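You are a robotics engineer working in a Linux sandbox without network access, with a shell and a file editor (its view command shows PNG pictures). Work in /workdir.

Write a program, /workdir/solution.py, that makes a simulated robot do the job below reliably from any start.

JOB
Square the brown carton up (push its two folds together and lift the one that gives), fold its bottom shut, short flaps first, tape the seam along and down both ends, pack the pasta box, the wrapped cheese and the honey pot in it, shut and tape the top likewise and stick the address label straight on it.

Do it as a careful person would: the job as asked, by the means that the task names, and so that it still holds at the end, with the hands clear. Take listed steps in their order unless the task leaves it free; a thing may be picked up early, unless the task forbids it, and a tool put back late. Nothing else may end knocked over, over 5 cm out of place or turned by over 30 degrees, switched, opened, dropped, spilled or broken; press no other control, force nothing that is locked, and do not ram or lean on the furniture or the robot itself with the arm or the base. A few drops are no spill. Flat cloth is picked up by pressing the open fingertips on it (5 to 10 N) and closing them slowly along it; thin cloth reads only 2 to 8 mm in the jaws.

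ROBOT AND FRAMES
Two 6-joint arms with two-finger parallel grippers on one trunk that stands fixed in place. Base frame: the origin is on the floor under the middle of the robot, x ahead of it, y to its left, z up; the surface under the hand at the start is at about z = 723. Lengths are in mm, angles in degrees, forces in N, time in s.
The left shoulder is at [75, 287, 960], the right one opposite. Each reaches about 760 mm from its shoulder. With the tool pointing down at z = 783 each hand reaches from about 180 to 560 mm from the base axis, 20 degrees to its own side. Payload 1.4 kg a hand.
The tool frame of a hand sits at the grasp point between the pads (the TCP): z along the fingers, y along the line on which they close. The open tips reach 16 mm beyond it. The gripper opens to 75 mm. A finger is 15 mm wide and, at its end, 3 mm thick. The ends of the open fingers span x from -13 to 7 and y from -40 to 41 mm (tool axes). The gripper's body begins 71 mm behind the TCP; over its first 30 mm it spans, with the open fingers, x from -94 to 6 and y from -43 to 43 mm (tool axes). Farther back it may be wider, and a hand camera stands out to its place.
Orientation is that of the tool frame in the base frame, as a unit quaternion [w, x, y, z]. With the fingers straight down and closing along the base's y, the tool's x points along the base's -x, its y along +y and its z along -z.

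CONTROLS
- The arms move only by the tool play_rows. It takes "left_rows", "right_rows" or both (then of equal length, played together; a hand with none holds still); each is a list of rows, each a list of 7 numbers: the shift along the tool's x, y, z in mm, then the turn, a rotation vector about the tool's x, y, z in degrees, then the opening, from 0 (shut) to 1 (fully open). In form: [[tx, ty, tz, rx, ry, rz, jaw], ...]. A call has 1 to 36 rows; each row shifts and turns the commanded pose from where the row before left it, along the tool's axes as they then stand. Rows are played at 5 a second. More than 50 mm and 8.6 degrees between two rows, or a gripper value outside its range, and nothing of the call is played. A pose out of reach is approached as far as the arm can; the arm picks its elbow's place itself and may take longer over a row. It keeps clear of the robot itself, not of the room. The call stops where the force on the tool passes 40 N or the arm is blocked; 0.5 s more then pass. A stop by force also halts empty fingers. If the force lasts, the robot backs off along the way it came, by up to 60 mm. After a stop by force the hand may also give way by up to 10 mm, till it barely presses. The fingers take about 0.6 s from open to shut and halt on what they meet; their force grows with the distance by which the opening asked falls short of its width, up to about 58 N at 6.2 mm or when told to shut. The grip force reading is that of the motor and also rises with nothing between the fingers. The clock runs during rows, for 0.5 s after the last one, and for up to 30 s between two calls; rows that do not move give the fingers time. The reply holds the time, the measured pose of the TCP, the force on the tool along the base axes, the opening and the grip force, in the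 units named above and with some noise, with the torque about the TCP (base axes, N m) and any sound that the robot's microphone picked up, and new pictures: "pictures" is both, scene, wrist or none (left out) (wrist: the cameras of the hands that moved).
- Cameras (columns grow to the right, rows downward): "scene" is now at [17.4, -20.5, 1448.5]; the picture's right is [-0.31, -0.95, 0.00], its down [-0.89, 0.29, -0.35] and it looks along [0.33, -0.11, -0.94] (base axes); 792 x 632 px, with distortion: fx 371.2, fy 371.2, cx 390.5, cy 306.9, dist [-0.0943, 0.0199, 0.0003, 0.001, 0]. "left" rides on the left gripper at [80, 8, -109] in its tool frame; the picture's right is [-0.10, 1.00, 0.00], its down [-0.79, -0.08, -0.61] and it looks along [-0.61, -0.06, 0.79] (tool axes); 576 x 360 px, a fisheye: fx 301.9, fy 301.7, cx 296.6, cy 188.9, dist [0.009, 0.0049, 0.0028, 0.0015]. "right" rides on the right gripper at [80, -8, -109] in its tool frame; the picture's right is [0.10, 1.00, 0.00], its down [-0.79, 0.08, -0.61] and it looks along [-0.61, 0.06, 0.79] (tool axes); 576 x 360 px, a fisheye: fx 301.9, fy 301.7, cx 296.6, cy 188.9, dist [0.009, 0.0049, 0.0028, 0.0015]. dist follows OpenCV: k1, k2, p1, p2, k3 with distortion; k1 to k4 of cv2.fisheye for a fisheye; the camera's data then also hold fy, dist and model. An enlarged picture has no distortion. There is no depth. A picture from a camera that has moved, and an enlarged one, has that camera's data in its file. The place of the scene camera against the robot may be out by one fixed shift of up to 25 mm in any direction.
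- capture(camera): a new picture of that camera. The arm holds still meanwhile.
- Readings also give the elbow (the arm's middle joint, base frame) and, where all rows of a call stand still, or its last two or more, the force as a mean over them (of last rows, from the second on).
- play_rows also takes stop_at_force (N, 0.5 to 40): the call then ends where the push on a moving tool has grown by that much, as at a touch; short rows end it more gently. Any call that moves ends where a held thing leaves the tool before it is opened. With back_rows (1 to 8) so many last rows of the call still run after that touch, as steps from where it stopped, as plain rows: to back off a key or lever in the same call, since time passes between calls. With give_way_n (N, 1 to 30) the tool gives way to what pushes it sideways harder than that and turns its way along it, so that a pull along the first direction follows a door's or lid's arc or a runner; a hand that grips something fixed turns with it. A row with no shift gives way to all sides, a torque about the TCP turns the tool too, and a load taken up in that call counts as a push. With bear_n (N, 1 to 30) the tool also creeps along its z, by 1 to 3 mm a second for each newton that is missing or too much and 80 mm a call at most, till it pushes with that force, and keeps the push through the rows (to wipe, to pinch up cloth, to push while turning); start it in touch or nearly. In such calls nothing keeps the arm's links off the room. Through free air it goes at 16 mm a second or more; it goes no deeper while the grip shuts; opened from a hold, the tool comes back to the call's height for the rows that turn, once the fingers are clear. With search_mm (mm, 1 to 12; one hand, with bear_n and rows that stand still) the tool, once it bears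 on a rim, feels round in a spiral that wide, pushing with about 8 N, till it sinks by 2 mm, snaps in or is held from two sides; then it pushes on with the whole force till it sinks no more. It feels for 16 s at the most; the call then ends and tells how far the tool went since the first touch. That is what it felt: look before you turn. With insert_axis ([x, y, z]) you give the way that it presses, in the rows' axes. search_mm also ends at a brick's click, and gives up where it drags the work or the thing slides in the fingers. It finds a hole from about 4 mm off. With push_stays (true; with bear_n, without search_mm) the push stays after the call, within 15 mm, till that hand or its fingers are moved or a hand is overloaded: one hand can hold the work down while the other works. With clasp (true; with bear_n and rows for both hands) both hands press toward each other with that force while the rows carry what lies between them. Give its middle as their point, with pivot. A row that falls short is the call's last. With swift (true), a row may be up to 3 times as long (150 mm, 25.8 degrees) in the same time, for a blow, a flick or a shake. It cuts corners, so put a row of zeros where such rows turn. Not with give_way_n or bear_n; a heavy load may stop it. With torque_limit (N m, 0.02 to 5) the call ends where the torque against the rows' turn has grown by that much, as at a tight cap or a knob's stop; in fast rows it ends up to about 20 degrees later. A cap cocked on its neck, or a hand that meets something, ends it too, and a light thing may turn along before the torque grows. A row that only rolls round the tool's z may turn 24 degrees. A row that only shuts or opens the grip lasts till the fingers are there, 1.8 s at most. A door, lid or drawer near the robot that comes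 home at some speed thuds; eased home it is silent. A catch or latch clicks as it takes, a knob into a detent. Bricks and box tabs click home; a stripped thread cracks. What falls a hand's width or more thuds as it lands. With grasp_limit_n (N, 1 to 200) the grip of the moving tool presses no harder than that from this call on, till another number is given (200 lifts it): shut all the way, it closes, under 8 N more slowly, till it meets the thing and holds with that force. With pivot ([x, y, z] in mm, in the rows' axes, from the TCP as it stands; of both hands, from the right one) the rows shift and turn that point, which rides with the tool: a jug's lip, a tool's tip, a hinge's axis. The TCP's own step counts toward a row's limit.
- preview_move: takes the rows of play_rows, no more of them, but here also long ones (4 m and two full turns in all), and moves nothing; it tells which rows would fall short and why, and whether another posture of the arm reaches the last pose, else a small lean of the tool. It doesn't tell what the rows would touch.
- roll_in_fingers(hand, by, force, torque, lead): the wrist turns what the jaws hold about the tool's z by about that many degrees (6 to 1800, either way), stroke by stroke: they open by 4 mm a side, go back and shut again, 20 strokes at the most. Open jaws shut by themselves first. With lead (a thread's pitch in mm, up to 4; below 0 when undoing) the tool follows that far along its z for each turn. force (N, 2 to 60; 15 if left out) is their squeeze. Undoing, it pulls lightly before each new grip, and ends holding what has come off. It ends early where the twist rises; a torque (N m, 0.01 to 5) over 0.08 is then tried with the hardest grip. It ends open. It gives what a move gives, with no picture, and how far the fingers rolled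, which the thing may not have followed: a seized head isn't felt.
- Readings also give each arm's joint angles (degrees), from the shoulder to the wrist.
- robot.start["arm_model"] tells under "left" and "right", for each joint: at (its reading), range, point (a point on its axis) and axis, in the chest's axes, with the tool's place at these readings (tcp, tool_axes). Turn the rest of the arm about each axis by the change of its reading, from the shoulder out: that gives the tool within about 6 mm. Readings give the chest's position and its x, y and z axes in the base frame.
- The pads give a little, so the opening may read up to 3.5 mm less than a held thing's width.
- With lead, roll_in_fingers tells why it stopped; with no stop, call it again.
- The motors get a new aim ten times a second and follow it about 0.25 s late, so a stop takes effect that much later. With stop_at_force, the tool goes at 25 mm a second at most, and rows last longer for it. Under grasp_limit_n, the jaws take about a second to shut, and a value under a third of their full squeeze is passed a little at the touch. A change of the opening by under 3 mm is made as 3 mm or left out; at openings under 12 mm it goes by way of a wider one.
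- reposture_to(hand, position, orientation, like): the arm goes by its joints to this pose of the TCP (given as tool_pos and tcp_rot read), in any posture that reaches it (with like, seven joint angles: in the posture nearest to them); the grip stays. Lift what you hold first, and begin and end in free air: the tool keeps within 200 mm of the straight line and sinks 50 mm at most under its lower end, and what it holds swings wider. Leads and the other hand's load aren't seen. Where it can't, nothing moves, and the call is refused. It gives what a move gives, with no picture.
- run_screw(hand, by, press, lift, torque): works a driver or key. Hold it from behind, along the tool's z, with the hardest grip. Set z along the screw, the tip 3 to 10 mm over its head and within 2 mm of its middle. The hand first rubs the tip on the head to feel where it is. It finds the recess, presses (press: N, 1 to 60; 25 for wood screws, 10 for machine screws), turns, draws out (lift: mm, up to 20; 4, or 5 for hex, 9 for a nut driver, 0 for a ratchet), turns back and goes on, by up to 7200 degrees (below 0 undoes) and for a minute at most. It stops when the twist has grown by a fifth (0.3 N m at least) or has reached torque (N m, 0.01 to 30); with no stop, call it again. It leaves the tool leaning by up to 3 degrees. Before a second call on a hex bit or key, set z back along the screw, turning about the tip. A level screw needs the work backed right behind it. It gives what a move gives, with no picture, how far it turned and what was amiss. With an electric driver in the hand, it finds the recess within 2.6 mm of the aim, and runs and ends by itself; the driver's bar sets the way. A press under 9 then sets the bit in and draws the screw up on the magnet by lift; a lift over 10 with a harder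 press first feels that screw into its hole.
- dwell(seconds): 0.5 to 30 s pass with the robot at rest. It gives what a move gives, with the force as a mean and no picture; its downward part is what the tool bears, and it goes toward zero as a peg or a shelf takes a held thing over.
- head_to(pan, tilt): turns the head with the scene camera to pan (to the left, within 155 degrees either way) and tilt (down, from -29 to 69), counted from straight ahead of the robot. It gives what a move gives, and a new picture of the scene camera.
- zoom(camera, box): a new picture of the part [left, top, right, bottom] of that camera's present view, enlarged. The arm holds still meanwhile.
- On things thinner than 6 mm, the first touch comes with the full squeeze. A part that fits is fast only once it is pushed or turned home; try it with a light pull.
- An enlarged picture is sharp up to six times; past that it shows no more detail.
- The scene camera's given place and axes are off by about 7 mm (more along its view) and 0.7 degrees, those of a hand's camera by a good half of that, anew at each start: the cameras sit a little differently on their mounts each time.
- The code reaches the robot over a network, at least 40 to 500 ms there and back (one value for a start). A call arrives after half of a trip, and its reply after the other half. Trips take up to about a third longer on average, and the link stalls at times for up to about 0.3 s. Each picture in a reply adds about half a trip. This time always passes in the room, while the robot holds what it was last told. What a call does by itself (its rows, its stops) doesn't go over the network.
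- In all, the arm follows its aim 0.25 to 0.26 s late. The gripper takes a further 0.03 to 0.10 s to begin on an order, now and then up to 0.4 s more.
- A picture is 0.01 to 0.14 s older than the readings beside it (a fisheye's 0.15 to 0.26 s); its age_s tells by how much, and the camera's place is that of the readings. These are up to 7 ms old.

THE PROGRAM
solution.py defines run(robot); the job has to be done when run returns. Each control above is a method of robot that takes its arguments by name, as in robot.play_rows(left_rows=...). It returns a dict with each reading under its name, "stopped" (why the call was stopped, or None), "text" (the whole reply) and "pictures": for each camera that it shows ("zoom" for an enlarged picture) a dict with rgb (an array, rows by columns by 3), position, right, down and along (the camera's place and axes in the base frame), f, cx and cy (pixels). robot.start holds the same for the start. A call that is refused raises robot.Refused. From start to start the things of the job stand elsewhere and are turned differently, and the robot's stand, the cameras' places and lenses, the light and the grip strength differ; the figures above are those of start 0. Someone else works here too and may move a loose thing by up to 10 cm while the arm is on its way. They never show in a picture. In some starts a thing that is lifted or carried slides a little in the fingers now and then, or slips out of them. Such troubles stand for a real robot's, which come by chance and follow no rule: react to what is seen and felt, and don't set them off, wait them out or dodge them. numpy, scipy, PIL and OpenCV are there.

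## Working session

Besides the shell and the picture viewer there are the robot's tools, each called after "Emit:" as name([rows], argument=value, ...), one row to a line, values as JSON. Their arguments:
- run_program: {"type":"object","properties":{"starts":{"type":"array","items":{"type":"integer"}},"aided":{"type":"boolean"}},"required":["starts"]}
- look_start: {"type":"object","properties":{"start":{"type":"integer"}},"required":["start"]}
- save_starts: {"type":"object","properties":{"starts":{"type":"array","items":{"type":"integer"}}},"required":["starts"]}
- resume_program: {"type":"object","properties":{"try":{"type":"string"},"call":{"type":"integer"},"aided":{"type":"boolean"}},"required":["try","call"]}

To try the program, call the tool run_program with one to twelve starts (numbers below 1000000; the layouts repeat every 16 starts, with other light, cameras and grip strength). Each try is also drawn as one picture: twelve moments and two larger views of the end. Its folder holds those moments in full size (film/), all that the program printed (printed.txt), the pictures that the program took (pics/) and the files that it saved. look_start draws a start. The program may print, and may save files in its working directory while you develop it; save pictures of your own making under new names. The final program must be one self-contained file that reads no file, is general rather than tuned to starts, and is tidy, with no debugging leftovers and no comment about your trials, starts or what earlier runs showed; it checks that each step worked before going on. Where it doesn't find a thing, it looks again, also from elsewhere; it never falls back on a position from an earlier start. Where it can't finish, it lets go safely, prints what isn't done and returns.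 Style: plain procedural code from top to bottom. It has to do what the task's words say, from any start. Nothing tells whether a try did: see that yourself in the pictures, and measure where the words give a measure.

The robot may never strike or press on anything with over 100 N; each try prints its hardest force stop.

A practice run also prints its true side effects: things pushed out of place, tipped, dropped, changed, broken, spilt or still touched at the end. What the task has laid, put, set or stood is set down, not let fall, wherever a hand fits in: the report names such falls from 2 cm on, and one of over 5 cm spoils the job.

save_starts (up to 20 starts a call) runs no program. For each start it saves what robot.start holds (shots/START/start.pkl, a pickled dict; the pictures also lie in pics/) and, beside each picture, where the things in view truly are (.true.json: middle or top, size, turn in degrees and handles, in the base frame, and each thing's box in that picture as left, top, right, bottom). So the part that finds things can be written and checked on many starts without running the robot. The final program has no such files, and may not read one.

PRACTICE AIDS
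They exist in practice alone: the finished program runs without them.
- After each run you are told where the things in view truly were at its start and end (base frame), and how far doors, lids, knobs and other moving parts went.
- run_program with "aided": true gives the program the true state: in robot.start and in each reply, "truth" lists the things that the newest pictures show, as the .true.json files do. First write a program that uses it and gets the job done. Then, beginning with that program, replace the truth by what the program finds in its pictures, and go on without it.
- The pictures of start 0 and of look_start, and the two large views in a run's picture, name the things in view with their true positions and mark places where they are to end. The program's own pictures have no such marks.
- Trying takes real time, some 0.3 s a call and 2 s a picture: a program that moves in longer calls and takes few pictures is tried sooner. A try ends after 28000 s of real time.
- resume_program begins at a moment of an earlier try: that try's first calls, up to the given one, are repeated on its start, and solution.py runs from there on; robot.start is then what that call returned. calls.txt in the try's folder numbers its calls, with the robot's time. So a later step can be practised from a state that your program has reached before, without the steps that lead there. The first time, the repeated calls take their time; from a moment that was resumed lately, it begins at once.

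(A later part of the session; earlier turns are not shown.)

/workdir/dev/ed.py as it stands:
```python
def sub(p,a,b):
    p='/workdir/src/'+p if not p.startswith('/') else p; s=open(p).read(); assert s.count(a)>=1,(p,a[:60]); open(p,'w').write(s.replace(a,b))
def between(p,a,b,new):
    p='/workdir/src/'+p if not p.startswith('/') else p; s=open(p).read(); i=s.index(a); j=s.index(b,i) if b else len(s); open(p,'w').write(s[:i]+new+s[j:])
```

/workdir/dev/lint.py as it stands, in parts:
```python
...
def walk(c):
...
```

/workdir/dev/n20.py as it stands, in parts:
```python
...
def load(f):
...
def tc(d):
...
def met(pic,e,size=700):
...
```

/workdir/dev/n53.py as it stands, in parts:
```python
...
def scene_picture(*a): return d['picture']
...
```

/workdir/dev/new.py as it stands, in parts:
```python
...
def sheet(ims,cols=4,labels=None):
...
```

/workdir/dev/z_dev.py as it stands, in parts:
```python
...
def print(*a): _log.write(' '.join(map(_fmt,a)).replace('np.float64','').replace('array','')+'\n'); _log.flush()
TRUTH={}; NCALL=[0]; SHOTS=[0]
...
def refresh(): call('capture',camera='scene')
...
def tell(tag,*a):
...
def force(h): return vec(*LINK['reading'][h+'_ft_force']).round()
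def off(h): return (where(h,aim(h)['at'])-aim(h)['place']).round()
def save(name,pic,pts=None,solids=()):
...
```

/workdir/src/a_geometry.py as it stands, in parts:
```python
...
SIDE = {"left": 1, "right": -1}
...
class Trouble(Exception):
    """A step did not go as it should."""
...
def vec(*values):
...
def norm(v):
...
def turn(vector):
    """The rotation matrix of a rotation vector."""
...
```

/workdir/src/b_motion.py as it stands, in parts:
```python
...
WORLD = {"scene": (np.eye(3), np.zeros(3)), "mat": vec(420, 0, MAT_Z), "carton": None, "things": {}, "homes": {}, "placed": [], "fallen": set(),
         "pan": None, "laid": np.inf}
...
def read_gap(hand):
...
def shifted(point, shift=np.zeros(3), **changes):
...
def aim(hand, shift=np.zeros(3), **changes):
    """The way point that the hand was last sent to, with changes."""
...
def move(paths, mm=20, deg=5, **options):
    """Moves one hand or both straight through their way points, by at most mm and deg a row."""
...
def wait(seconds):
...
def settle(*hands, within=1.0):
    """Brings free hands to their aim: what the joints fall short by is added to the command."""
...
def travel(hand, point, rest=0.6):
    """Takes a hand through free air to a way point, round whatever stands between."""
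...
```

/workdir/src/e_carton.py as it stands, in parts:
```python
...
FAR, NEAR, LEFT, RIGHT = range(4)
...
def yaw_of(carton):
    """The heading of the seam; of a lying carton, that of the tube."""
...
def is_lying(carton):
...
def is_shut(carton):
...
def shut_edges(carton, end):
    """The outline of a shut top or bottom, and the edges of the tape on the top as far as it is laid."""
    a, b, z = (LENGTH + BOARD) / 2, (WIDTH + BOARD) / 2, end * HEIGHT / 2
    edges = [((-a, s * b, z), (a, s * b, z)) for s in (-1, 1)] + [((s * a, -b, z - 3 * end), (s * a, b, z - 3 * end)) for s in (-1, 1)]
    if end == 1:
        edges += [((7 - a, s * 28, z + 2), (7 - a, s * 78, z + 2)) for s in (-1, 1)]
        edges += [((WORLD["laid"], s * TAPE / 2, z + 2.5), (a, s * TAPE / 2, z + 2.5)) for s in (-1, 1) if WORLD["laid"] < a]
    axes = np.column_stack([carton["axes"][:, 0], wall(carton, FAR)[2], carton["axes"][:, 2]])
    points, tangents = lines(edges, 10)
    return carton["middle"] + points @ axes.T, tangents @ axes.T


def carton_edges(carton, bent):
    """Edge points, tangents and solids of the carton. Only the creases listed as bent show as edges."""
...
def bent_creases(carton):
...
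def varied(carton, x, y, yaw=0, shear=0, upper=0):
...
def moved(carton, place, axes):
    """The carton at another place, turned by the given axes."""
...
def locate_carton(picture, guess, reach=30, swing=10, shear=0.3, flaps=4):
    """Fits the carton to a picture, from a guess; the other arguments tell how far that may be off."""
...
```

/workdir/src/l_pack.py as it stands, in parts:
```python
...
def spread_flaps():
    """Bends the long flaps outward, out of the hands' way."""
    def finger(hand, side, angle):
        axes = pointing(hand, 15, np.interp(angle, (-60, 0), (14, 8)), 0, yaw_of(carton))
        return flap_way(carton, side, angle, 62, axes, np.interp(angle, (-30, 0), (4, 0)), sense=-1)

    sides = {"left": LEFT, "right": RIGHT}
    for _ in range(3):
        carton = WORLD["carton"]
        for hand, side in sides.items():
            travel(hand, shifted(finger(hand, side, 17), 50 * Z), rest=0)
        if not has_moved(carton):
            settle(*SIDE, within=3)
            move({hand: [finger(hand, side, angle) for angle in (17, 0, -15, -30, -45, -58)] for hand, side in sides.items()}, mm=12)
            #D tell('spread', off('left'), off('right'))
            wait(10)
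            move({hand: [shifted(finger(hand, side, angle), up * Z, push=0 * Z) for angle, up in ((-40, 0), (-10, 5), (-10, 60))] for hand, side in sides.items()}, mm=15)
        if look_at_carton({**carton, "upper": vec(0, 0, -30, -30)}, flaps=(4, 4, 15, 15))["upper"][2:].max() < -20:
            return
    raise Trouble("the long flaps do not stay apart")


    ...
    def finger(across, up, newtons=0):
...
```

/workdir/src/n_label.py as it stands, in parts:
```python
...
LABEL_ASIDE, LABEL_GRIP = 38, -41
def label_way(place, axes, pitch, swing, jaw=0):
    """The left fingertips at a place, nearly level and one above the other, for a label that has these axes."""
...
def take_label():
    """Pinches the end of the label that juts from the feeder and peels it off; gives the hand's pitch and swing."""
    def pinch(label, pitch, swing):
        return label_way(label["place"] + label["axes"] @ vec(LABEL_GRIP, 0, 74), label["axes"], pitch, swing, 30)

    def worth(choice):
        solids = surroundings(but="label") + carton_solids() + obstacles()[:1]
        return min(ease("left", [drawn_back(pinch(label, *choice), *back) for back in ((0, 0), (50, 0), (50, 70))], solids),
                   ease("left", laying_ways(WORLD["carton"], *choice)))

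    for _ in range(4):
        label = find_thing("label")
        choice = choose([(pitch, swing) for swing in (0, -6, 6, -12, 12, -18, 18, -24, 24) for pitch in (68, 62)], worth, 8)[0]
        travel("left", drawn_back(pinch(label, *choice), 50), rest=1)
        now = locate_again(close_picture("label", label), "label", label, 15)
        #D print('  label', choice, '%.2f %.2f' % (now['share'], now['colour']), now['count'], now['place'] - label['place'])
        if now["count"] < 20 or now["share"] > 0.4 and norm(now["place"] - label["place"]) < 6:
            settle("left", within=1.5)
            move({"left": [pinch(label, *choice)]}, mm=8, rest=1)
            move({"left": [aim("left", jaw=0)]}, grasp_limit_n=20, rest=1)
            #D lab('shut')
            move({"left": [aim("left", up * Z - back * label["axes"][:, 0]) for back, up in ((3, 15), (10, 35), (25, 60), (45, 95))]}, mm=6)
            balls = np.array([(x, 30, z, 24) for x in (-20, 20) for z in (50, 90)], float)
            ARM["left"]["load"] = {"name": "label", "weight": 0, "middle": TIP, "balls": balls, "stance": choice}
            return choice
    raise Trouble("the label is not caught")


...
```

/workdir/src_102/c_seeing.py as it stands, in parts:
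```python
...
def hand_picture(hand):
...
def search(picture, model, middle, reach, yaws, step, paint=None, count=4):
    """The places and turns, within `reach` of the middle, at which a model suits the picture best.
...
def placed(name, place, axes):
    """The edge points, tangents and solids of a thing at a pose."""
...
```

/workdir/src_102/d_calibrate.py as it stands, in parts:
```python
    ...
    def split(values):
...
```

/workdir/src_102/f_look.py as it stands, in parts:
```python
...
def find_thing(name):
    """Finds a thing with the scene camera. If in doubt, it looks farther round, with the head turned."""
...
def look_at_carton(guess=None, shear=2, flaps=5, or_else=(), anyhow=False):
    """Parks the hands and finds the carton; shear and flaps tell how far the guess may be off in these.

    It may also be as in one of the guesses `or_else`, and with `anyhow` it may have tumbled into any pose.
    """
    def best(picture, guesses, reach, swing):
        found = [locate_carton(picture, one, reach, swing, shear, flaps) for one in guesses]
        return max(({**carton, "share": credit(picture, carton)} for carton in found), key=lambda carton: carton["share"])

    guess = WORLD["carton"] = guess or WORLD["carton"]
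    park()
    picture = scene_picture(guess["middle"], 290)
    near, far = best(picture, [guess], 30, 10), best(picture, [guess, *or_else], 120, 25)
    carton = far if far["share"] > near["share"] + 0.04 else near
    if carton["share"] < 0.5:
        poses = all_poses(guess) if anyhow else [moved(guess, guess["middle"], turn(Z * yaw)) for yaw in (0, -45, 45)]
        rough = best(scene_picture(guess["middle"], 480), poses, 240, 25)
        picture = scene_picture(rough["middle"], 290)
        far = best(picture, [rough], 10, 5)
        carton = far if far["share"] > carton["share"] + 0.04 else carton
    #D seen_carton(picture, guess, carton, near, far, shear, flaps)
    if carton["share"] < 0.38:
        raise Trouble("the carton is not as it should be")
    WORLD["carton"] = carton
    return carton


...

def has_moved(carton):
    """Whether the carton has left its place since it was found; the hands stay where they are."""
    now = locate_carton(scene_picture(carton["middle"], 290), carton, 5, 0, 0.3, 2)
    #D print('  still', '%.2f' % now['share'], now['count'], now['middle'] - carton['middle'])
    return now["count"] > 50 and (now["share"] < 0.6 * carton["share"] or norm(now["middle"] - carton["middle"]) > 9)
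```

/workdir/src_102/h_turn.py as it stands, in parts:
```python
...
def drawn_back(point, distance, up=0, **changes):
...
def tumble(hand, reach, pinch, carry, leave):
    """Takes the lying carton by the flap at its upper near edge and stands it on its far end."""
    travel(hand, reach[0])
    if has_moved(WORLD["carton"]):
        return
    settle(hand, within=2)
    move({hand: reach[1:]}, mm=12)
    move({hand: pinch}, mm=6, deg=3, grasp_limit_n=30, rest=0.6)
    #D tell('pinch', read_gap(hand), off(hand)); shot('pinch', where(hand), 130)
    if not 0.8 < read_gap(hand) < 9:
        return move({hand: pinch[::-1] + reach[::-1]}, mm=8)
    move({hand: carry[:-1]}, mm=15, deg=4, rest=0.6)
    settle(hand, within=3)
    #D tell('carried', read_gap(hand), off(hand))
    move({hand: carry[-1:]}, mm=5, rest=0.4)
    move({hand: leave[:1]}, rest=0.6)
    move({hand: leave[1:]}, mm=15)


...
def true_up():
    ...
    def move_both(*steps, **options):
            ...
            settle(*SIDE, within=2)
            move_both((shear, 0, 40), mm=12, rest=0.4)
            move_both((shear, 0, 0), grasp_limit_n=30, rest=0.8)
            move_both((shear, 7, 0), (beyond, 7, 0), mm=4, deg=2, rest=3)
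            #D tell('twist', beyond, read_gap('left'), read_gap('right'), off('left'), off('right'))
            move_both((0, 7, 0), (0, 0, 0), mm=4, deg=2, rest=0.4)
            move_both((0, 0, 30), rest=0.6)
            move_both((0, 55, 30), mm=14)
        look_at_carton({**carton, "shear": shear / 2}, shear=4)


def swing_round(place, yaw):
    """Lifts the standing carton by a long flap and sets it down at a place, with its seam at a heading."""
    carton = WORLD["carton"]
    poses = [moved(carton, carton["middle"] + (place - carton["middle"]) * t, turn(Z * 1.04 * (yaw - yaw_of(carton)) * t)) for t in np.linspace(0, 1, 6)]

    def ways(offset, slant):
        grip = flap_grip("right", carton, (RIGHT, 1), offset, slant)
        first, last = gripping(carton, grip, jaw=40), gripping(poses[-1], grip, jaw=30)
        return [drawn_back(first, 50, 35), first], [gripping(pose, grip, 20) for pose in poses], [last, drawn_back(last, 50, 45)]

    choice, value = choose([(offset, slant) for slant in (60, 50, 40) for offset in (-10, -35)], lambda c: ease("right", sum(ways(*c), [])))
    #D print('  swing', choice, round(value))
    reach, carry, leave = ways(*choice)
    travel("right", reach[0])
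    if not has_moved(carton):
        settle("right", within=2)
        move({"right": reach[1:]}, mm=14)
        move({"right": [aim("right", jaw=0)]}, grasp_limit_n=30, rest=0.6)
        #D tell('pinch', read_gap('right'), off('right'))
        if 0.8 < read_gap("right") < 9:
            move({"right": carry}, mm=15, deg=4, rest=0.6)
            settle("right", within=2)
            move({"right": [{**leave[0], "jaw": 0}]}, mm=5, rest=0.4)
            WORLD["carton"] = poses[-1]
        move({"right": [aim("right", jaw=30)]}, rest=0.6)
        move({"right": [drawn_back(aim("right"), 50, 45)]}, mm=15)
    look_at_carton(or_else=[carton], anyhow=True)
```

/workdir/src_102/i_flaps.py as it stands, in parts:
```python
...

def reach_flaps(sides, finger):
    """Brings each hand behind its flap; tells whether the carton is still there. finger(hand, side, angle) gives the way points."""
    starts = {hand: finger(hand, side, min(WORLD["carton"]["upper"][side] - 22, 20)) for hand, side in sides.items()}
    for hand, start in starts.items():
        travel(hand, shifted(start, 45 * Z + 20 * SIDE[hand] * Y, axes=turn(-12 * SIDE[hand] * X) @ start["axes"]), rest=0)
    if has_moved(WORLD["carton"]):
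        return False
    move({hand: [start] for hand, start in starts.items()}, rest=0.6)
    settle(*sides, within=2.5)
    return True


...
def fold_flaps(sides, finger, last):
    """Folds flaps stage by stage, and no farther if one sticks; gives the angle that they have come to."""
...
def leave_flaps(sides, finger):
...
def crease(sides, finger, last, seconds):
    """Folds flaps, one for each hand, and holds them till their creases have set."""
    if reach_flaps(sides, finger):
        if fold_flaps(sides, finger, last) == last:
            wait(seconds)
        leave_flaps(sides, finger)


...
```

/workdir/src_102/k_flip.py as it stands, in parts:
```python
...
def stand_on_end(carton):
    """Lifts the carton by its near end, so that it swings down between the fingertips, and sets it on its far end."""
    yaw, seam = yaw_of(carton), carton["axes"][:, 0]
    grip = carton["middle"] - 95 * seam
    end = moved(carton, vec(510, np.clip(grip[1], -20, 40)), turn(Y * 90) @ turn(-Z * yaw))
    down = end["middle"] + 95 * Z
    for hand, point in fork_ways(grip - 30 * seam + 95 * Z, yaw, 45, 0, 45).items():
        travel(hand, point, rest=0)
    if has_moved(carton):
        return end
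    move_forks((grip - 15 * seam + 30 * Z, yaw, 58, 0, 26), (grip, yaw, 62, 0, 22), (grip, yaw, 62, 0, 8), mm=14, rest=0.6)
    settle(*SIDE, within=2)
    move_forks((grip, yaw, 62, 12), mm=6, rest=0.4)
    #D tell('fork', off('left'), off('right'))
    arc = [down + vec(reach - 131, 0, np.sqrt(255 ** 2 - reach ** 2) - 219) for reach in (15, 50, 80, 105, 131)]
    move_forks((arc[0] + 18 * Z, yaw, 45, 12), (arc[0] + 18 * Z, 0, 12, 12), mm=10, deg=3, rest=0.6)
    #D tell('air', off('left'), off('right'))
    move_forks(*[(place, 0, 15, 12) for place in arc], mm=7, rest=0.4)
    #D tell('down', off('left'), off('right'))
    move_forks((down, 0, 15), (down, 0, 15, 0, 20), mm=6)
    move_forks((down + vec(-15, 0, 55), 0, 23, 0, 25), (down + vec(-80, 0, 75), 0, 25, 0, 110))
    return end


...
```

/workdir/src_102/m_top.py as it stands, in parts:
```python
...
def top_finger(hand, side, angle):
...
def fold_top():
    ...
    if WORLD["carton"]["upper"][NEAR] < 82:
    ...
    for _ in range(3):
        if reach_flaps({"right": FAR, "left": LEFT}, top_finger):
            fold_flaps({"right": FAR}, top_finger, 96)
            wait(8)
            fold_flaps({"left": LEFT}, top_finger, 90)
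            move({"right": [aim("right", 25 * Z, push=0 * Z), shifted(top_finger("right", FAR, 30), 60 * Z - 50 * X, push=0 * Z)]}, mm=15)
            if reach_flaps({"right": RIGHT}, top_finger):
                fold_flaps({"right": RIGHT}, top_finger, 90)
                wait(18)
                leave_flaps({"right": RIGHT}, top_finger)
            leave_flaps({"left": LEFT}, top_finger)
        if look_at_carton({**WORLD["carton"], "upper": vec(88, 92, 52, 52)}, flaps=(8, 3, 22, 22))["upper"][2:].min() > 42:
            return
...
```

```bash
cd /workdir && cp -r src src_109 && python3 - <<'E'
exec(open('dev/ed.py').read())
between('f_look.py','def has_moved(carton):',None,'''def check_place():
    """Makes sure that the carton has not left its place since it was found; the hands stay where they are."""
    carton = WORLD["carton"]
    picture = scene_picture(carton["middle"], 290)
    now = locate_carton(picture, carton, 5, 0, 0.3, 2)
    #D print('  still', '%.2f' % now['share'], now['count'], now['middle'] - carton['middle'])
    if now["count"] > 50 and (now["share"] < 0.6 * carton["share"] or norm(now["middle"] - carton["middle"]) > 9):
        WORLD["carton"] = locate_carton(picture, carton, 120, 25, 0.3, 2)
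        raise Trouble("the carton is no longer where it was found")
''')
sub('h_turn.py','''    if has_moved(WORLD["carton"]):
        return
''','''    check_place()
''')
sub('h_turn.py','''        return move({hand: pinch[::-1] + reach[::-1]}, mm=8)
''','''        move({hand: pinch[::-1] + reach[::-1]}, mm=8)
        raise Trouble("the carton's flap is not caught")
''')
between('h_turn.py','        if not has_moved(carton):\n            settle(*SIDE','        look_at_carton({**carton, "shear": shear / 2}','''        check_place()
        settle(*SIDE, within=2)
        move_both((shear, 0, 40), mm=12, rest=0.4)
        move_both((shear, 0, 0), grasp_limit_n=30, rest=0.8)
        move_both((shear, 7, 0), (beyond, 7, 0), mm=4, deg=2, rest=3)
        #D tell('twist', beyond, read_gap('left'), read_gap('right'), off('left'), off('right'))
        move_both((0, 7, 0), (0, 0, 0), mm=4, deg=2, rest=0.4)
        move_both((0, 0, 30), rest=0.6)
        move_both((0, 55, 30), mm=14)
''')
between('h_turn.py','    if not has_moved(carton):\n        settle("right"','    look_at_carton(or_else=[carton], anyhow=True)','''    check_place()
    settle("right", within=2)
    move({"right": reach[1:]}, mm=14)
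    move({"right": [aim("right", jaw=0)]}, grasp_limit_n=30, rest=0.6)
    #D tell('pinch', read_gap('right'), off('right'))
    if 0.8 < read_gap("right") < 9:
        move({"right": carry}, mm=15, deg=4, rest=0.6)
        settle("right", within=2)
        move({"right": [{**leave[0], "jaw": 0}]}, mm=5, rest=0.4)
        WORLD["carton"] = poses[-1]
    move({"right": [aim("right", jaw=30)]}, rest=0.6)
    move({"right": [drawn_back(aim("right"), 50, 45)]}, mm=15)
''')
sub('i_flaps.py','''Brings each hand behind its flap; tells whether the carton is still there. finger''','''Brings each hand behind its flap. finger''')
sub('i_flaps.py','''    if has_moved(WORLD["carton"]):
        return False
''','''    check_place()
''')
sub('i_flaps.py','''    settle(*sides, within=2.5)
    return True
''','''    settle(*sides, within=2.5)
''')
sub('i_flaps.py','''    if reach_flaps(sides, finger):
        if fold_flaps(sides, finger, last) == last:
            wait(seconds)
        leave_flaps(sides, finger)
''','''    reach_flaps(sides, finger)
    if fold_flaps(sides, finger, last) == last:
        wait(seconds)
    leave_flaps(sides, finger)
''')
sub('k_flip.py','''    if has_moved(carton):
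        return end
''','''    check_place()
''')
between('l_pack.py','        if not has_moved(carton):','        if look_at_carton({**carton, "upper": vec(0, 0, -30','''        check_place()
        settle(*SIDE, within=3)
        move({hand: [finger(hand, side, angle) for angle in (17, 0, -15, -30, -45, -58)] for hand, side in sides.items()}, mm=12)
        #D tell('spread', off('left'), off('right'))
        wait(10)
        move({hand: [shifted(finger(hand, side, angle), up * Z, push=0 * Z) for angle, up in ((-40, 0), (-10, 5), (-10, 60))]
              for hand, side in sides.items()}, mm=15)
''')
between('m_top.py','        if reach_flaps({"right": FAR','        if look_at_carton({**WORLD["carton"], "upper": vec(88','''        reach_flaps({"right": FAR, "left": LEFT}, top_finger)
        fold_flaps({"right": FAR}, top_finger, 96)
        wait(8)
        fold_flaps({"left": LEFT}, top_finger, 90)
        move({"right": [aim("right", 25 * Z, push=0 * Z), shifted(top_finger("right", FAR, 30), 60 * Z - 50 * X, push=0 * Z)]}, mm=15)
        crease({"right": RIGHT}, top_finger, 90, 18)
        leave_flaps({"left": LEFT}, top_finger)
''')
sub('e_carton.py','    if end == 1:\n','    if end == 1 and not is_lying(carton):\n')
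E
python3 dev/lint.py
cat > dev/n70.py <<'E'
exec(open('/workdir/dev/n20.py').read().split("if __name__")[0])
# on-end cartons: refit with the present model
import re
for f in sorted(glob.glob('/workdir/runs/10[479]*/d*_carton.pkl')):
    d=pickle.load(open(f,'rb')); g=d['guess']
    if not (is_lying(g) and is_shut(g)): continue
    d=load(f); WORLD['laid']=-122
    a=locate_carton(d['picture'],g,30,10,d['shear'],d['flaps']); b=locate_carton(d['picture'],g,120,25,d['shear'],d['flaps']); c=b if b['share']>a['share']+0.04 else a
    print(f[14:],d['found']['middle'].round(),'%.2f'%d['found']['share'],'->',c['middle'].round(),'%.2f'%c['share'],'diff',(c['middle']-d['found']['middle']).round(),'err',(c['middle']-tc(d)[0]).round(),flush=True)
E
timeout 560 python3 dev/n70.py
```

```text
unused ['SHOTS', '__doc__', 'far_end', 'run'] 2691 lines
104_start32/d657_carton.pkl [515. -25. 850.] 0.61 -> [515. -25. 850.] 0.61 diff [-0. -0. -0.] err [ 2. -3.  3.]
104_start34/d286_carton.pkl [517.  17. 849.] 0.70 -> [517.  17. 849.] 0.70 diff [-0. -0.  0.] err [2. 2. 2.]
104_start36/d324_carton.pkl [496. -32. 849.] 0.43 -> [495. -31. 852.] 0.43 diff [-1.  0.  2.] err [10. -0.  5.]
104_start39/d320_carton.pkl [520.  26. 848.] 0.65 -> [520.  26. 849.] 0.65 diff [ 0. -0.  0.] err [-6.  6.  2.]
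104_start40/d287_carton.pkl [480.  26. 850.] 0.52 -> [481.  26. 850.] 0.55 diff [ 0. -0.  0.] err [10. -2.  3.]
104_start42/d290_carton.pkl [511.   4. 849.] 0.51 -> [511.   4. 849.] 0.52 diff [ 0.  0. -0.] err [  0. -11.   3.]
104_start43/d316_carton.pkl [511.  32. 849.] 0.61 -> [512.  32. 850.] 0.64 diff [1. 0. 2.] err [ 2. -5.  3.]
104_start44/d335_carton.pkl [509.   0. 848.] 0.51 -> [509.   1. 847.] 0.53 diff [ 0.  1. -1.] err [-1. -9.  1.]
104_start45/d319_carton.pkl [476. -10. 848.] 0.44 -> [476. -10. 848.] 0.45 diff [-0. -0.  0.] err [ 3. -7.  2.]
104_start47/d294_carton.pkl [460.  26. 850.] 0.67 -> [460.  25. 851.] 0.71 diff [-0. -1.  1.] err [ 4. -2.  4.]
104_start49/d627_carton.pkl [490. -34. 850.] 0.51 -> [493. -35. 852.] 0.44 diff [ 4. -1.  1.] err [ 7. -2.  5.]
107_start50/d304_carton.pkl [516.  13. 849.] 0.65 -> [517.  11. 851.] 0.68 diff [ 2. -1.  2.] err [3. 1. 4.]
107_start51/d310_carton.pkl [499.  26. 848.] 0.54 -> [499.  26. 849.] 0.53 diff [0. 0. 0.] err [ 1. -4.  2.]
107_start52/d331_carton.pkl [510. -26. 849.] 0.54 -> [510. -26. 849.] 0.54 diff [-0. -0.  0.] err [7. 1. 2.]
107_start53/d336_carton.pkl [515.  22. 852.] 0.61 -> [516.  22. 852.] 0.62 diff [ 0.  0. -0.] err [ 1. -5.  5.]
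107_start54/d306_carton.pkl [515.  31. 848.] 0.56 -> [515.  31. 847.] 0.55 diff [-1.  0. -1.] err [ 2. -2.  0.]
107_start55/d309_carton.pkl [514.  13. 849.] 0.62 -> [515.  14. 848.] 0.61 diff [ 0.  1. -1.] err [-5.  4.  1.]
107_start56/d287_carton.pkl [512.  31. 851.] 0.62 -> [512.  31. 852.] 0.64 diff [-0.  0.  0.] err [ 9. -4.  5.]
107_start57/d294_carton.pkl [510.  28. 849.] 0.66 -> [510.  28. 848.] 0.67 diff [-0. -0. -0.] err [-7. -4.  1.]
107_start61/d304_carton.pkl [496.   5. 848.] 0.55 -> [495.   5. 848.] 0.55 diff [-0.  0. -0.] err [ 1. -6.  1.]
107_start62/d300_carton.pkl [510.  18. 850.] 0.67 -> [510.  18. 851.] 0.68 diff [ 0. -0.  0.] err [-3. -3.  4.]
107_start63/d289_carton.pkl [511.  15. 848.] 0.59 -> [515.  15. 852.] 0.59 diff [ 4. -0.  4.] err [ 8. -1.  5.]
109_start64/d340_carton.pkl [509. -18. 853.] 0.54 -> [509. -18. 852.] 0.57 diff [-0.  0. -0.] err [-3.  2.  5.]
109_start65/d316_carton.pkl [517. -21. 849.] 0.61 -> [516. -20. 851.] 0.63 diff [-1.  0.  2.] err [7. 0. 4.]
109_start66/d329_carton.pkl [490.   4. 852.] 0.58 -> [490.   4. 851.] 0.58 diff [ 0.  0. -0.] err [-3.  0.  5.]
109_start67/d353_carton.pkl [502.  15. 849.] 0.59 -> [502.  15. 848.] 0.61 diff [ 0. -0. -0.] err [ -2. -11.   2.]
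109_start68/d303_carton.pkl [494. -13. 849.] 0.55 -> [493. -14. 850.] 0.54 diff [-0. -0.  1.] err [9. 2. 4.]
109_start69/d312_carton.pkl [517.  27. 849.] 0.50 -> [514.  27. 849.] 0.52 diff [-2.  0.  0.] err [-1. -7.  3.]
109_start72/d291_carton.pkl [470.  22. 851.] 0.51 -> [469.  22. 852.] 0.51 diff [-0. -0.  0.] err [18.  1.  5.]
109_start73/d291_carton.pkl [509.   8. 849.] 0.55 -> [509.   8. 849.] 0.55 diff [-0. -0.  0.] err [-7. -7.  2.]
109_start74/d308_carton.pkl [493.  20. 850.] 0.60 -> [493.  20. 850.] 0.63 diff [-0. -0. -0.] err [-1. -1.  3.]
109_start75/d296_carton.pkl [510.  15. 850.] 0.49 -> [511.  15. 850.] 0.52 diff [ 0. -0. -0.] err [-5. -8.  3.]
109_start76/d302_carton.pkl [511.  12. 850.] 0.51 -> [511.  12. 850.] 0.53 diff [ 0. -0. -0.] err [-5. -6.  3.]
109_start77/d302_carton.pkl [510.  22. 850.] 0.56 -> [510.  21. 850.] 0.57 diff [-0. -0. -0.] err [-0.  1.  3.]
```

```bash
cd /workdir && cat > dev/n71.py <<'E'
exec(open('/workdir/dev/n20.py').read().split("if __name__")[0])
d=load('/workdir/runs/109_start72/d291_carton.pkl'); g=d['guess']; WORLD['laid']=-122; p=d['picture']; ims=[]
print(g['middle'],g['lower'],g['upper'])
bent=bent_creases(g)
print(search(p,lambda *v: carton_edges(varied(g,*v),bent),g['middle'],120,np.arange(-10,11)*2.5,5,count=4))
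for x in (450,457,463):
    c=locate_carton(p,moved(g,vec(x,21),turn(Z*2)),0,0,2,1); print(c['middle'],yaw_of(c),c['shear'],c['share'],c['count'])
    ims.append(met(p,carton_edges(c,bent_creases(c)),520))
sheet(ims,3)
E
python3 dev/n71.py
```

```text
[510.   26.1 849.7] [-1.4  3.2 -1.4  0. ] [92. 92. 90. 90.]
[array([460. ,  21.1,   2.5]), array([480. ,  26.1,   5. ]), array([450. ,   6.1,  -5. ]), array([465. ,  41.1,  12.5])]
[458.3  21.4 852.1] 3.616061617504617 -2.4114692828973894 0.5338385236727161 153
[458.4  21.4 851.9] 3.549937557659648 -2.201375922144181 0.5334571177149573 153
[458.4  21.4 851.8] 3.548508061790931 -2.1931511008972797 0.5334361164414702 153
```

View /workdir/pics/m.png

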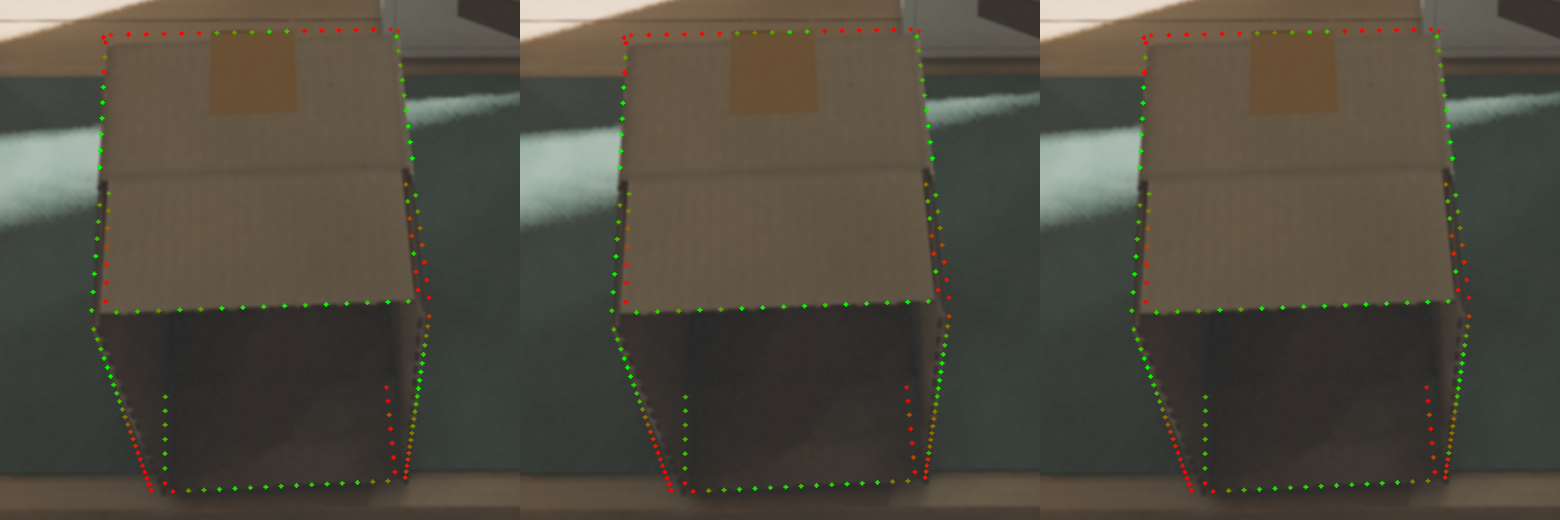

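```bash
cd /workdir && python3 - <<'E'
exec(open('dev/ed.py').read())
sub('f_look.py','''    carton = far if far["share"] > near["share"] + 0.04 else near
''','''    carton = far if far["share"] > near["share"] + 0.04 * (norm(near["middle"] - guess["middle"]) < 25) else near
''')
E
cat > dev/x9.py <<'E'

def probe():
    label=find_thing('label'); WORLD['carton']=None
    def pinch(jaw,back=0,up=0): return drawn_back(label_way(label["place"] + label["axes"] @ vec(LABEL_GRIP, 0, 74), label["axes"], 68, 0, jaw),back,up)
    def pic(tag):
        p=hand_picture('left'); e=placed('label',label['place'],label['axes']); save(tag,p,e[0],e[2]); refresh(); t=TRUTH.get('address label',{})
        print(' ',tag,'#%d'%NCALL[0],off('left'),force('left'),read_gap('left'),t.get('centre'),t.get('foot_top_z'),label['place'])
    travel('left',pinch(30,50),rest=1); settle('left',within=1.5); pic('pre')
    move({'left':[pinch(30)]},mm=8,rest=1); pic('in')
    move({"left": [aim("left", jaw=0)]}, grasp_limit_n=20, rest=1); pic('shut')
    move({"left": [aim("left", jaw=44)]}, rest=1); pic('open')
    move({'left':[pinch(44,50)]},mm=8,rest=1); settle('left',within=1.5)
    move({'left':[pinch(44,10)]},mm=8,rest=1); settle('left',within=1.5); pic('b_near')
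    move({'left':[pinch(44)]},mm=8,rest=1); pic('b_in')
    move({"left": [aim("left", jaw=0)]}, grasp_limit_n=20, rest=1); pic('b_shut')
    move({"left": [aim("left", jaw=44)]}, rest=1); move({'left':[pinch(44,50)]},mm=8,rest=1)
E
python3 dev/mk.py plan=calibrate,survey,probe with=x9
```

```text
(no output)
```

Emit:
run_program(starts=[67,56], aided=true)

```text
start 67: the program ran to its end; ended at 182 s after 101 calls; force stops 0; side effects: none; picture: runs/110_start67/film.png
truly, at the start (base frame, mm): pasta box middle [572.0, 415.0, 750.0], turned 106.0 degrees; brown carton inside top [463.0, 145.0, 806.0], turned -100.0 degrees; wrapped cheese middle [368.0, 443.0, 740.0], turned 52.0 degrees; honey pot middle [415.0, -390.0, 751.0], turned -172.0 degrees; address label middle [760.0, 305.0, 795.0], turned -84.0 degrees; brown carton back bottom flap middle [388.0, -4.0, 734.0], turned to 0.0 degrees (shut 90.0, open 0.0); brown carton left bottom flap middle [428.0, 192.0, 731.0], turned to 0.0 degrees (shut 90.0, open 0.0); brown carton back wall middle [478.0, -21.0, 734.0], turned to 178.0 degrees (shut 90.0, open 0.0); brown carton front bottom flap middle [417.0, 153.0, 725.0], turned to 0.0 degrees (shut 90.0, open 0.0); brown carton left wall middle [514.0, 176.0, 731.0], turned to 2.0 degrees (shut 90.0, open 0.0); brown carton back top flap middle [568.0, -37.0, 734.0], turned to 0.0 degrees (shut 90.0, open 0.0); brown carton left top flap middle [600.0, 161.0, 731.0], turned to 0.0 degrees (shut 90.0, open 0.0); brown carton front top flap middle [596.0, 120.0, 725.0], turned to 0.0 degrees (shut 90.0, open 0.0); red tape gun middle [524.0, -251.0, 749.0], turned -4.0 degrees
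truly, at the end (base frame, mm): brown carton middle [506.0, 137.0, 725.0], turned -100.0 degrees; pasta box middle [572.0, 415.0, 750.0], turned 106.0 degrees; honey pot middle [415.0, -390.0, 751.0], turned -172.0 degrees; address label middle [761.0, 304.0, 795.0], turned -85.0 degrees; label feeder middle [786.0, 308.0, 757.0], turned -84.0 degrees; brown carton left top flap middle [600.0, 161.0, 731.0], turned to 0.0 degrees (shut 90.0, open 0.0); brown carton left wall middle [514.0, 176.0, 731.0], turned to 2.0 degrees (shut 90.0, open 0.0); brown carton front top flap middle [596.0, 120.0, 725.0], turned to 0.0 degrees (shut 90.0, open 0.0); brown carton back top flap middle [568.0, -37.0, 734.0], turned to 0.0 degrees (shut 90.0, open 0.0); brown carton back wall middle [478.0, -21.0, 734.0], turned to 178.0 degrees (shut 90.0, open 0.0); brown carton right top flap middle [557.0, -76.0, 728.0], turned to -0.0 degrees (shut 90.0, open 0.0); brown carton back bottom flap middle [388.0, -4.0, 734.0], turned to 0.0 degrees (shut 90.0, open 0.0); brown carton right wall middle [470.0, -60.0, 728.0], turned to 2.0 degrees (shut 90.0, open 0.0); red tape gun middle [524.0, -251.0, 749.0], turned -4.0 degrees; brown carton right bottom flap middle [385.0, -44.0, 728.0], turned to -0.0 degrees (shut 90.0, open 0.0)
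truly, parts that move: brown carton back bottom flap turns from 90 (shut) to 0 (open) degrees: 0 at the start, 0 to 0 on the way, 0 at the end; brown carton left bottom flap turns from 90 (shut) to 0 (open) degrees: 0 at the start, 0 to 0 on the way, 0 at the end; brown carton back wall turns from 90 (shut) to 0 (open) degrees: 178 at the start, 178 to 178 on the way, 178 at the end; brown carton front bottom flap turns from 90 (shut) to 0 (open) degrees: 0 at the start, 0 to 0 on the way, 0 at the end; brown carton left wall turns from 90 (shut) to 0 (open) degrees: 2 at the start, 2 to 2 on the way, 2 at the end; brown carton back top flap turns from 90 (shut) to 0 (open) degrees: 0 at the start, 0 to 0 on the way, 0 at the end; brown carton left top flap turns from 90 (shut) to 0 (open) degrees: 0 at the start, 0 to 0 on the way, 0 at the end; brown carton front top flap turns from 90 (shut) to 0 (open) degrees: 0 at the start, 0 to 0 on the way, 0 at the end

start 56: the program ran to its end; ended at 180 s after 100 calls; force stops 0; side effects: none; picture: runs/110_start56/film.png
truly, at the start (base frame, mm): pasta box middle [392.0, 477.0, 750.0], turned -6.0 degrees; brown carton inside top [460.0, 115.0, 806.0], turned -90.0 degrees; wrapped cheese middle [414.0, 325.0, 740.0], turned -175.0 degrees; honey pot middle [376.0, -453.0, 751.0], turned 50.0 degrees; address label middle [630.0, 350.0, 795.0], turned -90.0 degrees; brown carton left bottom flap middle [418.0, 155.0, 731.0], turned to 0.0 degrees (shut 90.0, open 0.0); brown carton back bottom flap middle [414.0, -45.0, 734.0], turned to 0.0 degrees (shut 90.0, open 0.0); brown carton front bottom flap middle [414.0, 115.0, 725.0], turned to 0.0 degrees (shut 90.0, open 0.0); brown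 carton left wall middle [505.0, 155.0, 731.0], turned to 2.0 degrees (shut 90.0, open 0.0); brown carton back wall middle [505.0, -45.0, 734.0], turned to 178.0 degrees (shut 90.0, open 0.0); brown carton left top flap middle [592.0, 155.0, 731.0], turned to 0.0 degrees (shut 90.0, open 0.0); brown carton front top flap middle [596.0, 115.0, 725.0], turned to 0.0 degrees (shut 90.0, open 0.0); brown carton back top flap middle [596.0, -45.0, 734.0], turned to 0.0 degrees (shut 90.0, open 0.0); red tape gun middle [508.0, -270.0, 749.0], turned 0.0 degrees; label feeder middle [656.0, 350.0, 757.0], turned -90.0 degrees
truly, at the end (base frame, mm): brown carton middle [505.0, 115.0, 725.0], turned -90.0 degrees; wrapped cheese middle [414.0, 325.0, 740.0], turned -175.0 degrees; honey pot middle [376.0, -453.0, 751.0], turned 50.0 degrees; address label middle [633.0, 350.0, 795.0], turned -90.0 degrees; label feeder middle [656.0, 350.0, 757.0], turned -90.0 degrees; brown carton left wall middle [505.0, 155.0, 731.0], turned to 2.0 degrees (shut 90.0, open 0.0); brown carton left top flap middle [592.0, 155.0, 731.0], turned to 0.0 degrees (shut 90.0, open 0.0); brown carton left bottom flap middle [418.0, 155.0, 731.0], turned to 0.0 degrees (shut 90.0, open 0.0); brown carton front bottom flap middle [414.0, 115.0, 725.0], turned to 0.0 degrees (shut 90.0, open 0.0); brown carton back wall middle [505.0, -45.0, 734.0], turned to 178.0 degrees (shut 90.0, open 0.0); brown carton back top flap middle [596.0, -45.0, 734.0], turned to 0.0 degrees (shut 90.0, open 0.0); brown carton back bottom flap middle [414.0, -45.0, 734.0], turned to 0.0 degrees (shut 90.0, open 0.0); red tape gun middle [508.0, -270.0, 749.0], turned 0.0 degrees; brown carton right wall middle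 [505.0, -85.0, 728.0], turned to 2.0 degrees (shut 90.0, open 0.0); brown carton right top flap middle [592.0, -85.0, 728.0], turned to -0.0 degrees (shut 90.0, open 0.0)
truly, parts that move: brown carton left bottom flap turns from 90 (shut) to 0 (open) degrees: 0 at the start, 0 to 0 on the way, 0 at the end; brown carton back bottom flap turns from 90 (shut) to 0 (open) degrees: 0 at the start, 0 to 0 on the way, 0 at the end; brown carton front bottom flap turns from 90 (shut) to 0 (open) degrees: 0 at the start, 0 to 0 on the way, 0 at the end; brown carton left wall turns from 90 (shut) to 0 (open) degrees: 2 at the start, 2 to 2 on the way, 2 at the end; brown carton back wall turns from 90 (shut) to 0 (open) degrees: 178 at the start, 178 to 178 on the way, 178 at the end; brown carton left top flap turns from 90 (shut) to 0 (open) degrees: 0 at the start, 0 to 0 on the way, 0 at the end; brown carton front top flap turns from 90 (shut) to 0 (open) degrees: 0 at the start, 0 to 0 on the way, 0 at the end; brown carton back top flap turns from 90 (shut) to 0 (open) degrees: 0 at the start, 0 to 0 on the way, 0 at the end
```

```bash
cd /workdir && for s in 67 56; do sed -n '/MARK survey/,$p' runs/110_start$s/log.txt | cut -c1-170; done; python3 - <<'E'
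import cv2,glob,numpy as np
R=[]
for s in (67,56):
    fs=[glob.glob(f'/workdir/runs/110_start{s}/s*_{t}.jpg')[0] for t in ('pre','in','shut','b_in','b_shut')]
    R.append(np.hstack([cv2.resize(cv2.rotate(cv2.imread(f)[110:360,190:400],cv2.ROTATE_90_COUNTERCLOCKWISE),None,fx=1.55,fy=1.55,interpolation=cv2.INTER_CUBIC) for f in fs]))
cv2.imwrite('/workdir/pics/m.png',np.vstack(R))
E
```

```text
MARK survey 67 t 132 23:50
  saw label 1 [764. 295.] 5 err [  4. -10.] -1 0.58 0.83 105
  pre #73 [ 1. -0. -0.] [-0. -1.  3.] 30.1 [760.0, 305.0, 795.0] [794.0, 796.0] [763.9 295.1 720. ]
  in #76 [0. 3. 4.] [-9.  1.  4.] 30.1 [760.0, 305.0, 795.0] [794.0, 796.0] [763.9 295.1 720. ]
  shut #79 [2. 4. 8.] [ 0. -1.  2.] 0.6 [761.0, 305.0, 802.0] [795.0, 808.0] [763.9 295.1 720. ]
  open #82 [1. 4. 4.] [-6. -0.  4.] 44.2 [760.0, 305.0, 795.0] [794.0, 796.0] [763.9 295.1 720. ]
  b_near #91 [-1. -2. -2.] [-2.  0.  0.] 44.2 [760.0, 305.0, 795.0] [794.0, 796.0] [763.9 295.1 720. ]
  b_in #94 [-1. -2.  2.] [-8.  1.  4.] 44.2 [760.0, 305.0, 795.0] [794.0, 796.0] [763.9 295.1 720. ]
  b_shut #97 [ 2. -1.  9.] [-3. -1.  1.] 0.2 [762.0, 305.0, 802.0] [795.0, 809.0] [763.9 295.1 720. ]
MARK probe 100 t 179 23:50
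END
MARK survey 67 t 134 23:50
  saw label 1 [641. 343.] -1 err [11. -7.] -1 0.57 0.81 105
  pre #74 [-0. -1. -1.] [-2.  1.  5.] 30.0 [630.0, 350.0, 795.0] [794.0, 796.0] [640.6 343.4 720. ]
  in #77 [ 2. -1.  5.] [-3.  0.  4.] 30.0 [630.0, 350.0, 795.0] [794.0, 796.0] [640.6 343.4 720. ]
  shut #80 [3. 1. 8.] [-3.  1.  0.] 0.2 [633.0, 350.0, 802.0] [795.0, 808.0] [640.6 343.4 720. ]
  open #83 [ 2. -0.  5.] [-3. -0.  2.] 44.0 [632.0, 350.0, 795.0] [795.0, 796.0] [640.6 343.4 720. ]
  b_near #90 [1. 0. 0.] [-4.  1.  2.] 44.0 [632.0, 350.0, 795.0] [795.0, 796.0] [640.6 343.4 720. ]
  b_in #93 [1. 0. 1.] [-3. -0.  4.] 44.0 [632.0, 350.0, 795.0] [795.0, 796.0] [640.6 343.4 720. ]
  b_shut #96 [3. 0. 7.] [-5.  0.  5.] 0.2 [634.0, 350.0, 802.0] [795.0, 809.0] [640.6 343.4 720. ]
MARK probe 99 t 177 23:50
END
```

View /workdir/pics/m.png

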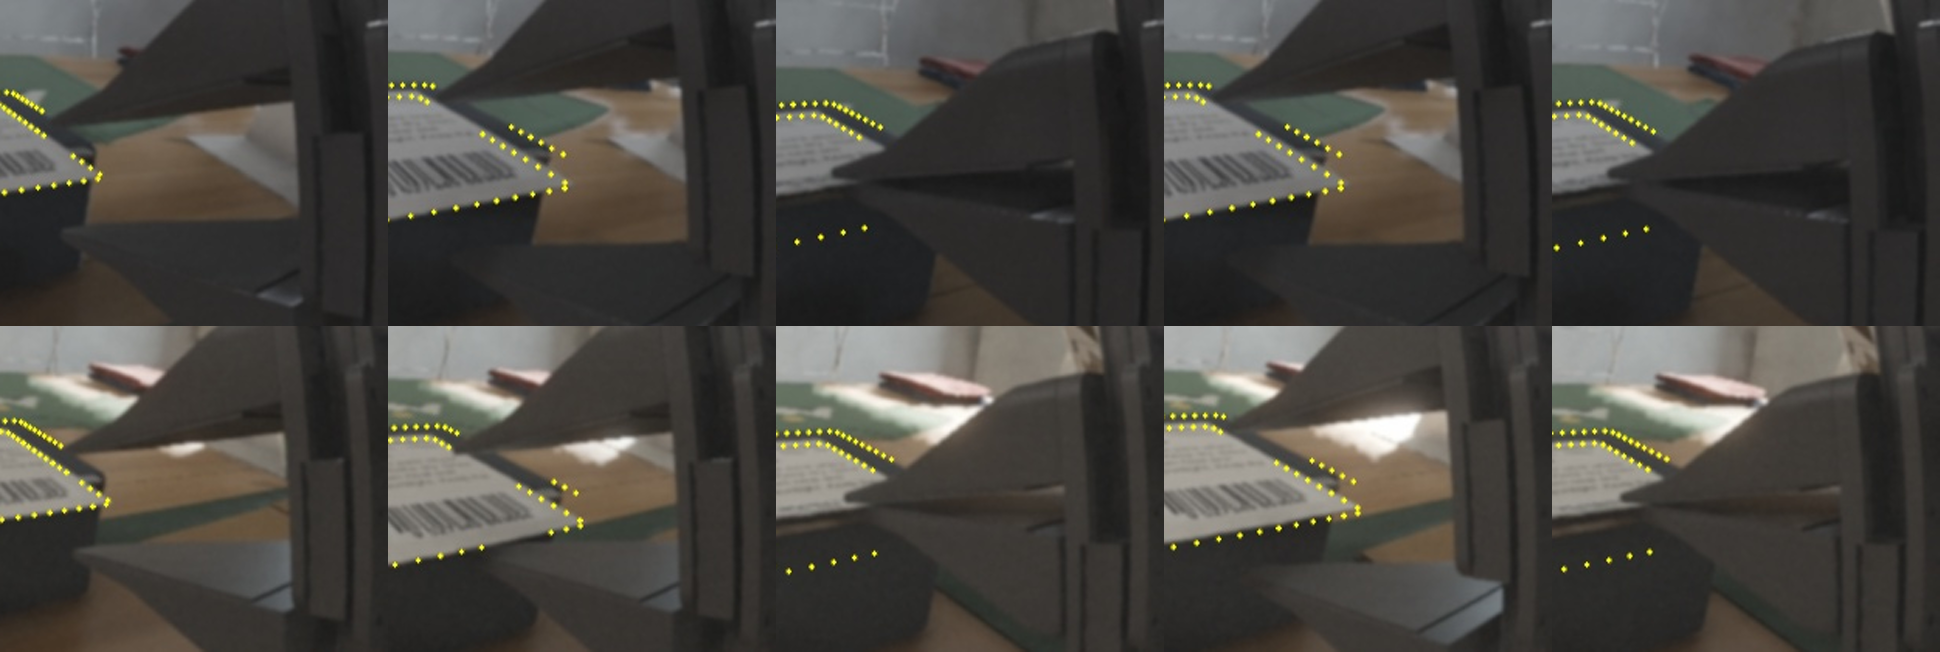

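```bash
cd /workdir && python3 - <<'E'
exec(open('dev/ed.py').read())
sub('n_label.py','vec(LABEL_GRIP, 0, 74), label["axes"], pitch, swing, 30)','vec(LABEL_GRIP, 0, 74), label["axes"], pitch, swing, 44)')
sub('n_label.py','''            settle("left", within=1.5)
            move({"left": [pinch(label, *choice)]}, mm=8, rest=1)
''','''            for back in (30, 10):
                move({"left": [drawn_back(pinch(label, *choice), back)]}, mm=8, rest=0.6)
                settle("left", within=1.5)
            move({"left": [pinch(label, *choice)]}, mm=8, rest=1)
''')
E
python3 dev/lint.py; sed -n '/MARK turn_over/,/MARK pack/p' runs/109_start67/log.txt | cut -c1-200 | tail -24; grep -h -B1 "shift" runs/109*/log.txt | grep -v "^--" | paste - - | awk '{print}' | grep -E "saw (honey|wrapped|pasta)" | cut -c1-130 | awk '{ if ($0 ~ / 0\.[0-4][0-9] -?[01]\.[0-9][0-9] /) print }' | head -20; grep -c "grasp " runs/109*/log.txt
```

```text
unused ['SHOTS', '__doc__', 'far_end', 'probe', 'run'] 2706 lines
  TEXT 478 heard: thud | stopped in row 14 (right hand): the held thing left the tool; the commanded pose is now the measured one
RETRY pack 479 the right hand has lost its hold
  fail #480 [ 3.  2. -2.] [0. 0. 0.] [ 0. -0. -0.] [-0. -0. -1.] | [421.  30. 776.] yaw 15 wall 88 B 90 90 90 90 T -2 -1 -29 -26
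Trouble while pack: the right hand has lost its hold.
  carton #487 [421.  26. 776.] yaw 14 sh -2 [ -1.  -3. -28. -29.] 0.83 0.83 c1.00 | [421.  30. 776.] yaw 15 wall 88 B 90 90 90 90 T -2 -1 -29 -26
  carton #488 [421.  26. 776.] yaw 14 sh -2 [ -1.  -3. -28. -29.] 0.84 0.84 c1.00 | [421.  30. 776.] yaw 15 wall 88 B 90 90 90 90 T -2 -1 -29 -26
  inside honey pot [ 45.1  18.6 -43. ] -14.3 0.27 0.26 51 ('true', ([ -67., -455.,  -24.]), -85, 180)
  saw honey p 1 [ 465. -434.] 0 err [-10.  -7.] 0 0.39 0.87 52
  grasp honey pot 0 46 0 35.6
  saw honey p 0 [ 466. -433.] 0 err [-9. -6.] 0 0.51 0.39 50
     shift [0.9 0.5 0. ]
  saw honey p 0 [ 466. -434.] 0 err [-9. -7.] 0 0.41 0.25 50
     shift [ 0.4 -0.1  0. ]
  down [-0.  0.  0.]
  grip #502 51.7 [1. 1. 1.] 17.7 | [421.  30. 776.] yaw 15 wall 88 B 90 90 90 90 T -2 -1 -29 -26
  held lifted #505 in hand [ 7.  7. 19.] model [12.  0. 11.] tilt 180 [ 1. -2.  0.] 51.7 ('true', ([ -68., -457.,   54.]), -85, 180)
  track 0.84 122 [-0.1  0.1  0. ] 0.0 | [421.  26. 776.] 14 [421.  30. 776.] yaw 15
  held aloft #510 in hand [12.  5. 15.] model [12.  0. 11.] tilt 164 [1. 1. 2.] 51.7 ('true', ([ 60.,  16., 182.]), -69, 164)
  held over #514 in hand [10.  8. 14.] model [12.  0. 11.] tilt 180 [-1.  1.  1.] 51.7 ('true', ([89., 26., 58.]), -70, 180)
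  held near #517 in hand [11.  8. 14.] model [12.  0. 11.] tilt 179 [-3. -2. -1.] 51.7 ('true', ([85., 24., -2.]), -70, 179)
  low #521 [-1. -1. -1.] [-2. -2.  4.] 51.7 ('true', ([ 88.,  23., -14.]), -70, 180) | [421.  30. 776.] yaw 15 wall 88 B 90 90 90 90 T -2 -1 -29 -26
  carton #525 [421.  26. 776.] yaw 14 sh -2 [ -1.  -3. -28. -29.] 0.82 0.82 c1.00 | [421.  30. 776.] yaw 15 wall 88 B 90 90 90 90 T -2 -1 -29 -26
  inside honey pot [ 83.1  21.  -43. ] -14.3 0.50 0.72 53 ('true', ([ 88.,  23., -14.]), -70, 180)
MARK pack 528 t 1070 23:15
  saw honey p 0 [ 325. -560.] 0 err [ 8. -1.] 0 0.45 -0.23 50	     shift [ 3.3 -1.7  0. ]
  saw honey p 0 [ 325. -562.] 0 err [ 8. -3.] 0 0.42 -0.21 50	     shift [ 3.6 -3.1  0. ]
  saw honey p 0 [ 542. -401.] 0 err [3. 1.] -0 0.48 0.01 50	     shift [1.3 1.8 0. ]
  saw honey p 0 [ 466. -434.] 0 err [-9. -7.] 0 0.41 0.25 50	     shift [ 0.4 -0.1  0. ]
  saw honey p 0 [ 419. -543.] 0 err [11. -0.] 0 0.46 -0.27 50	     shift [4.4 3.  0. ]
  saw honey p 0 [ 406. -455.] 0 err [8. 1.] -0 0.43 0.12 50	     shift [8.3 2.3 0. ]
  saw honey p 0 [ 494. -482.] 0 err [14. -6.] 0 0.35 -0.05 50	     shift [17.4 -1.5  0. ]
  saw honey p 0 [ 459. -479.] 0 err [-21.  -3.] 0 0.29 0.06 50	     shift [-17.5   1.4   0. ]
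runs/109_start64/log.txt:6
runs/109_start65/log.txt:3
runs/109_start66/log.txt:3
runs/109_start67/log.txt:4
runs/109_start68/log.txt:4
runs/109_start69/log.txt:3
runs/109_start72/log.txt:0
runs/109_start73/log.txt:3
runs/109_start74/log.txt:3
runs/109_start75/log.txt:3
runs/109_start76/log.txt:4
runs/109_start77/log.txt:4
```

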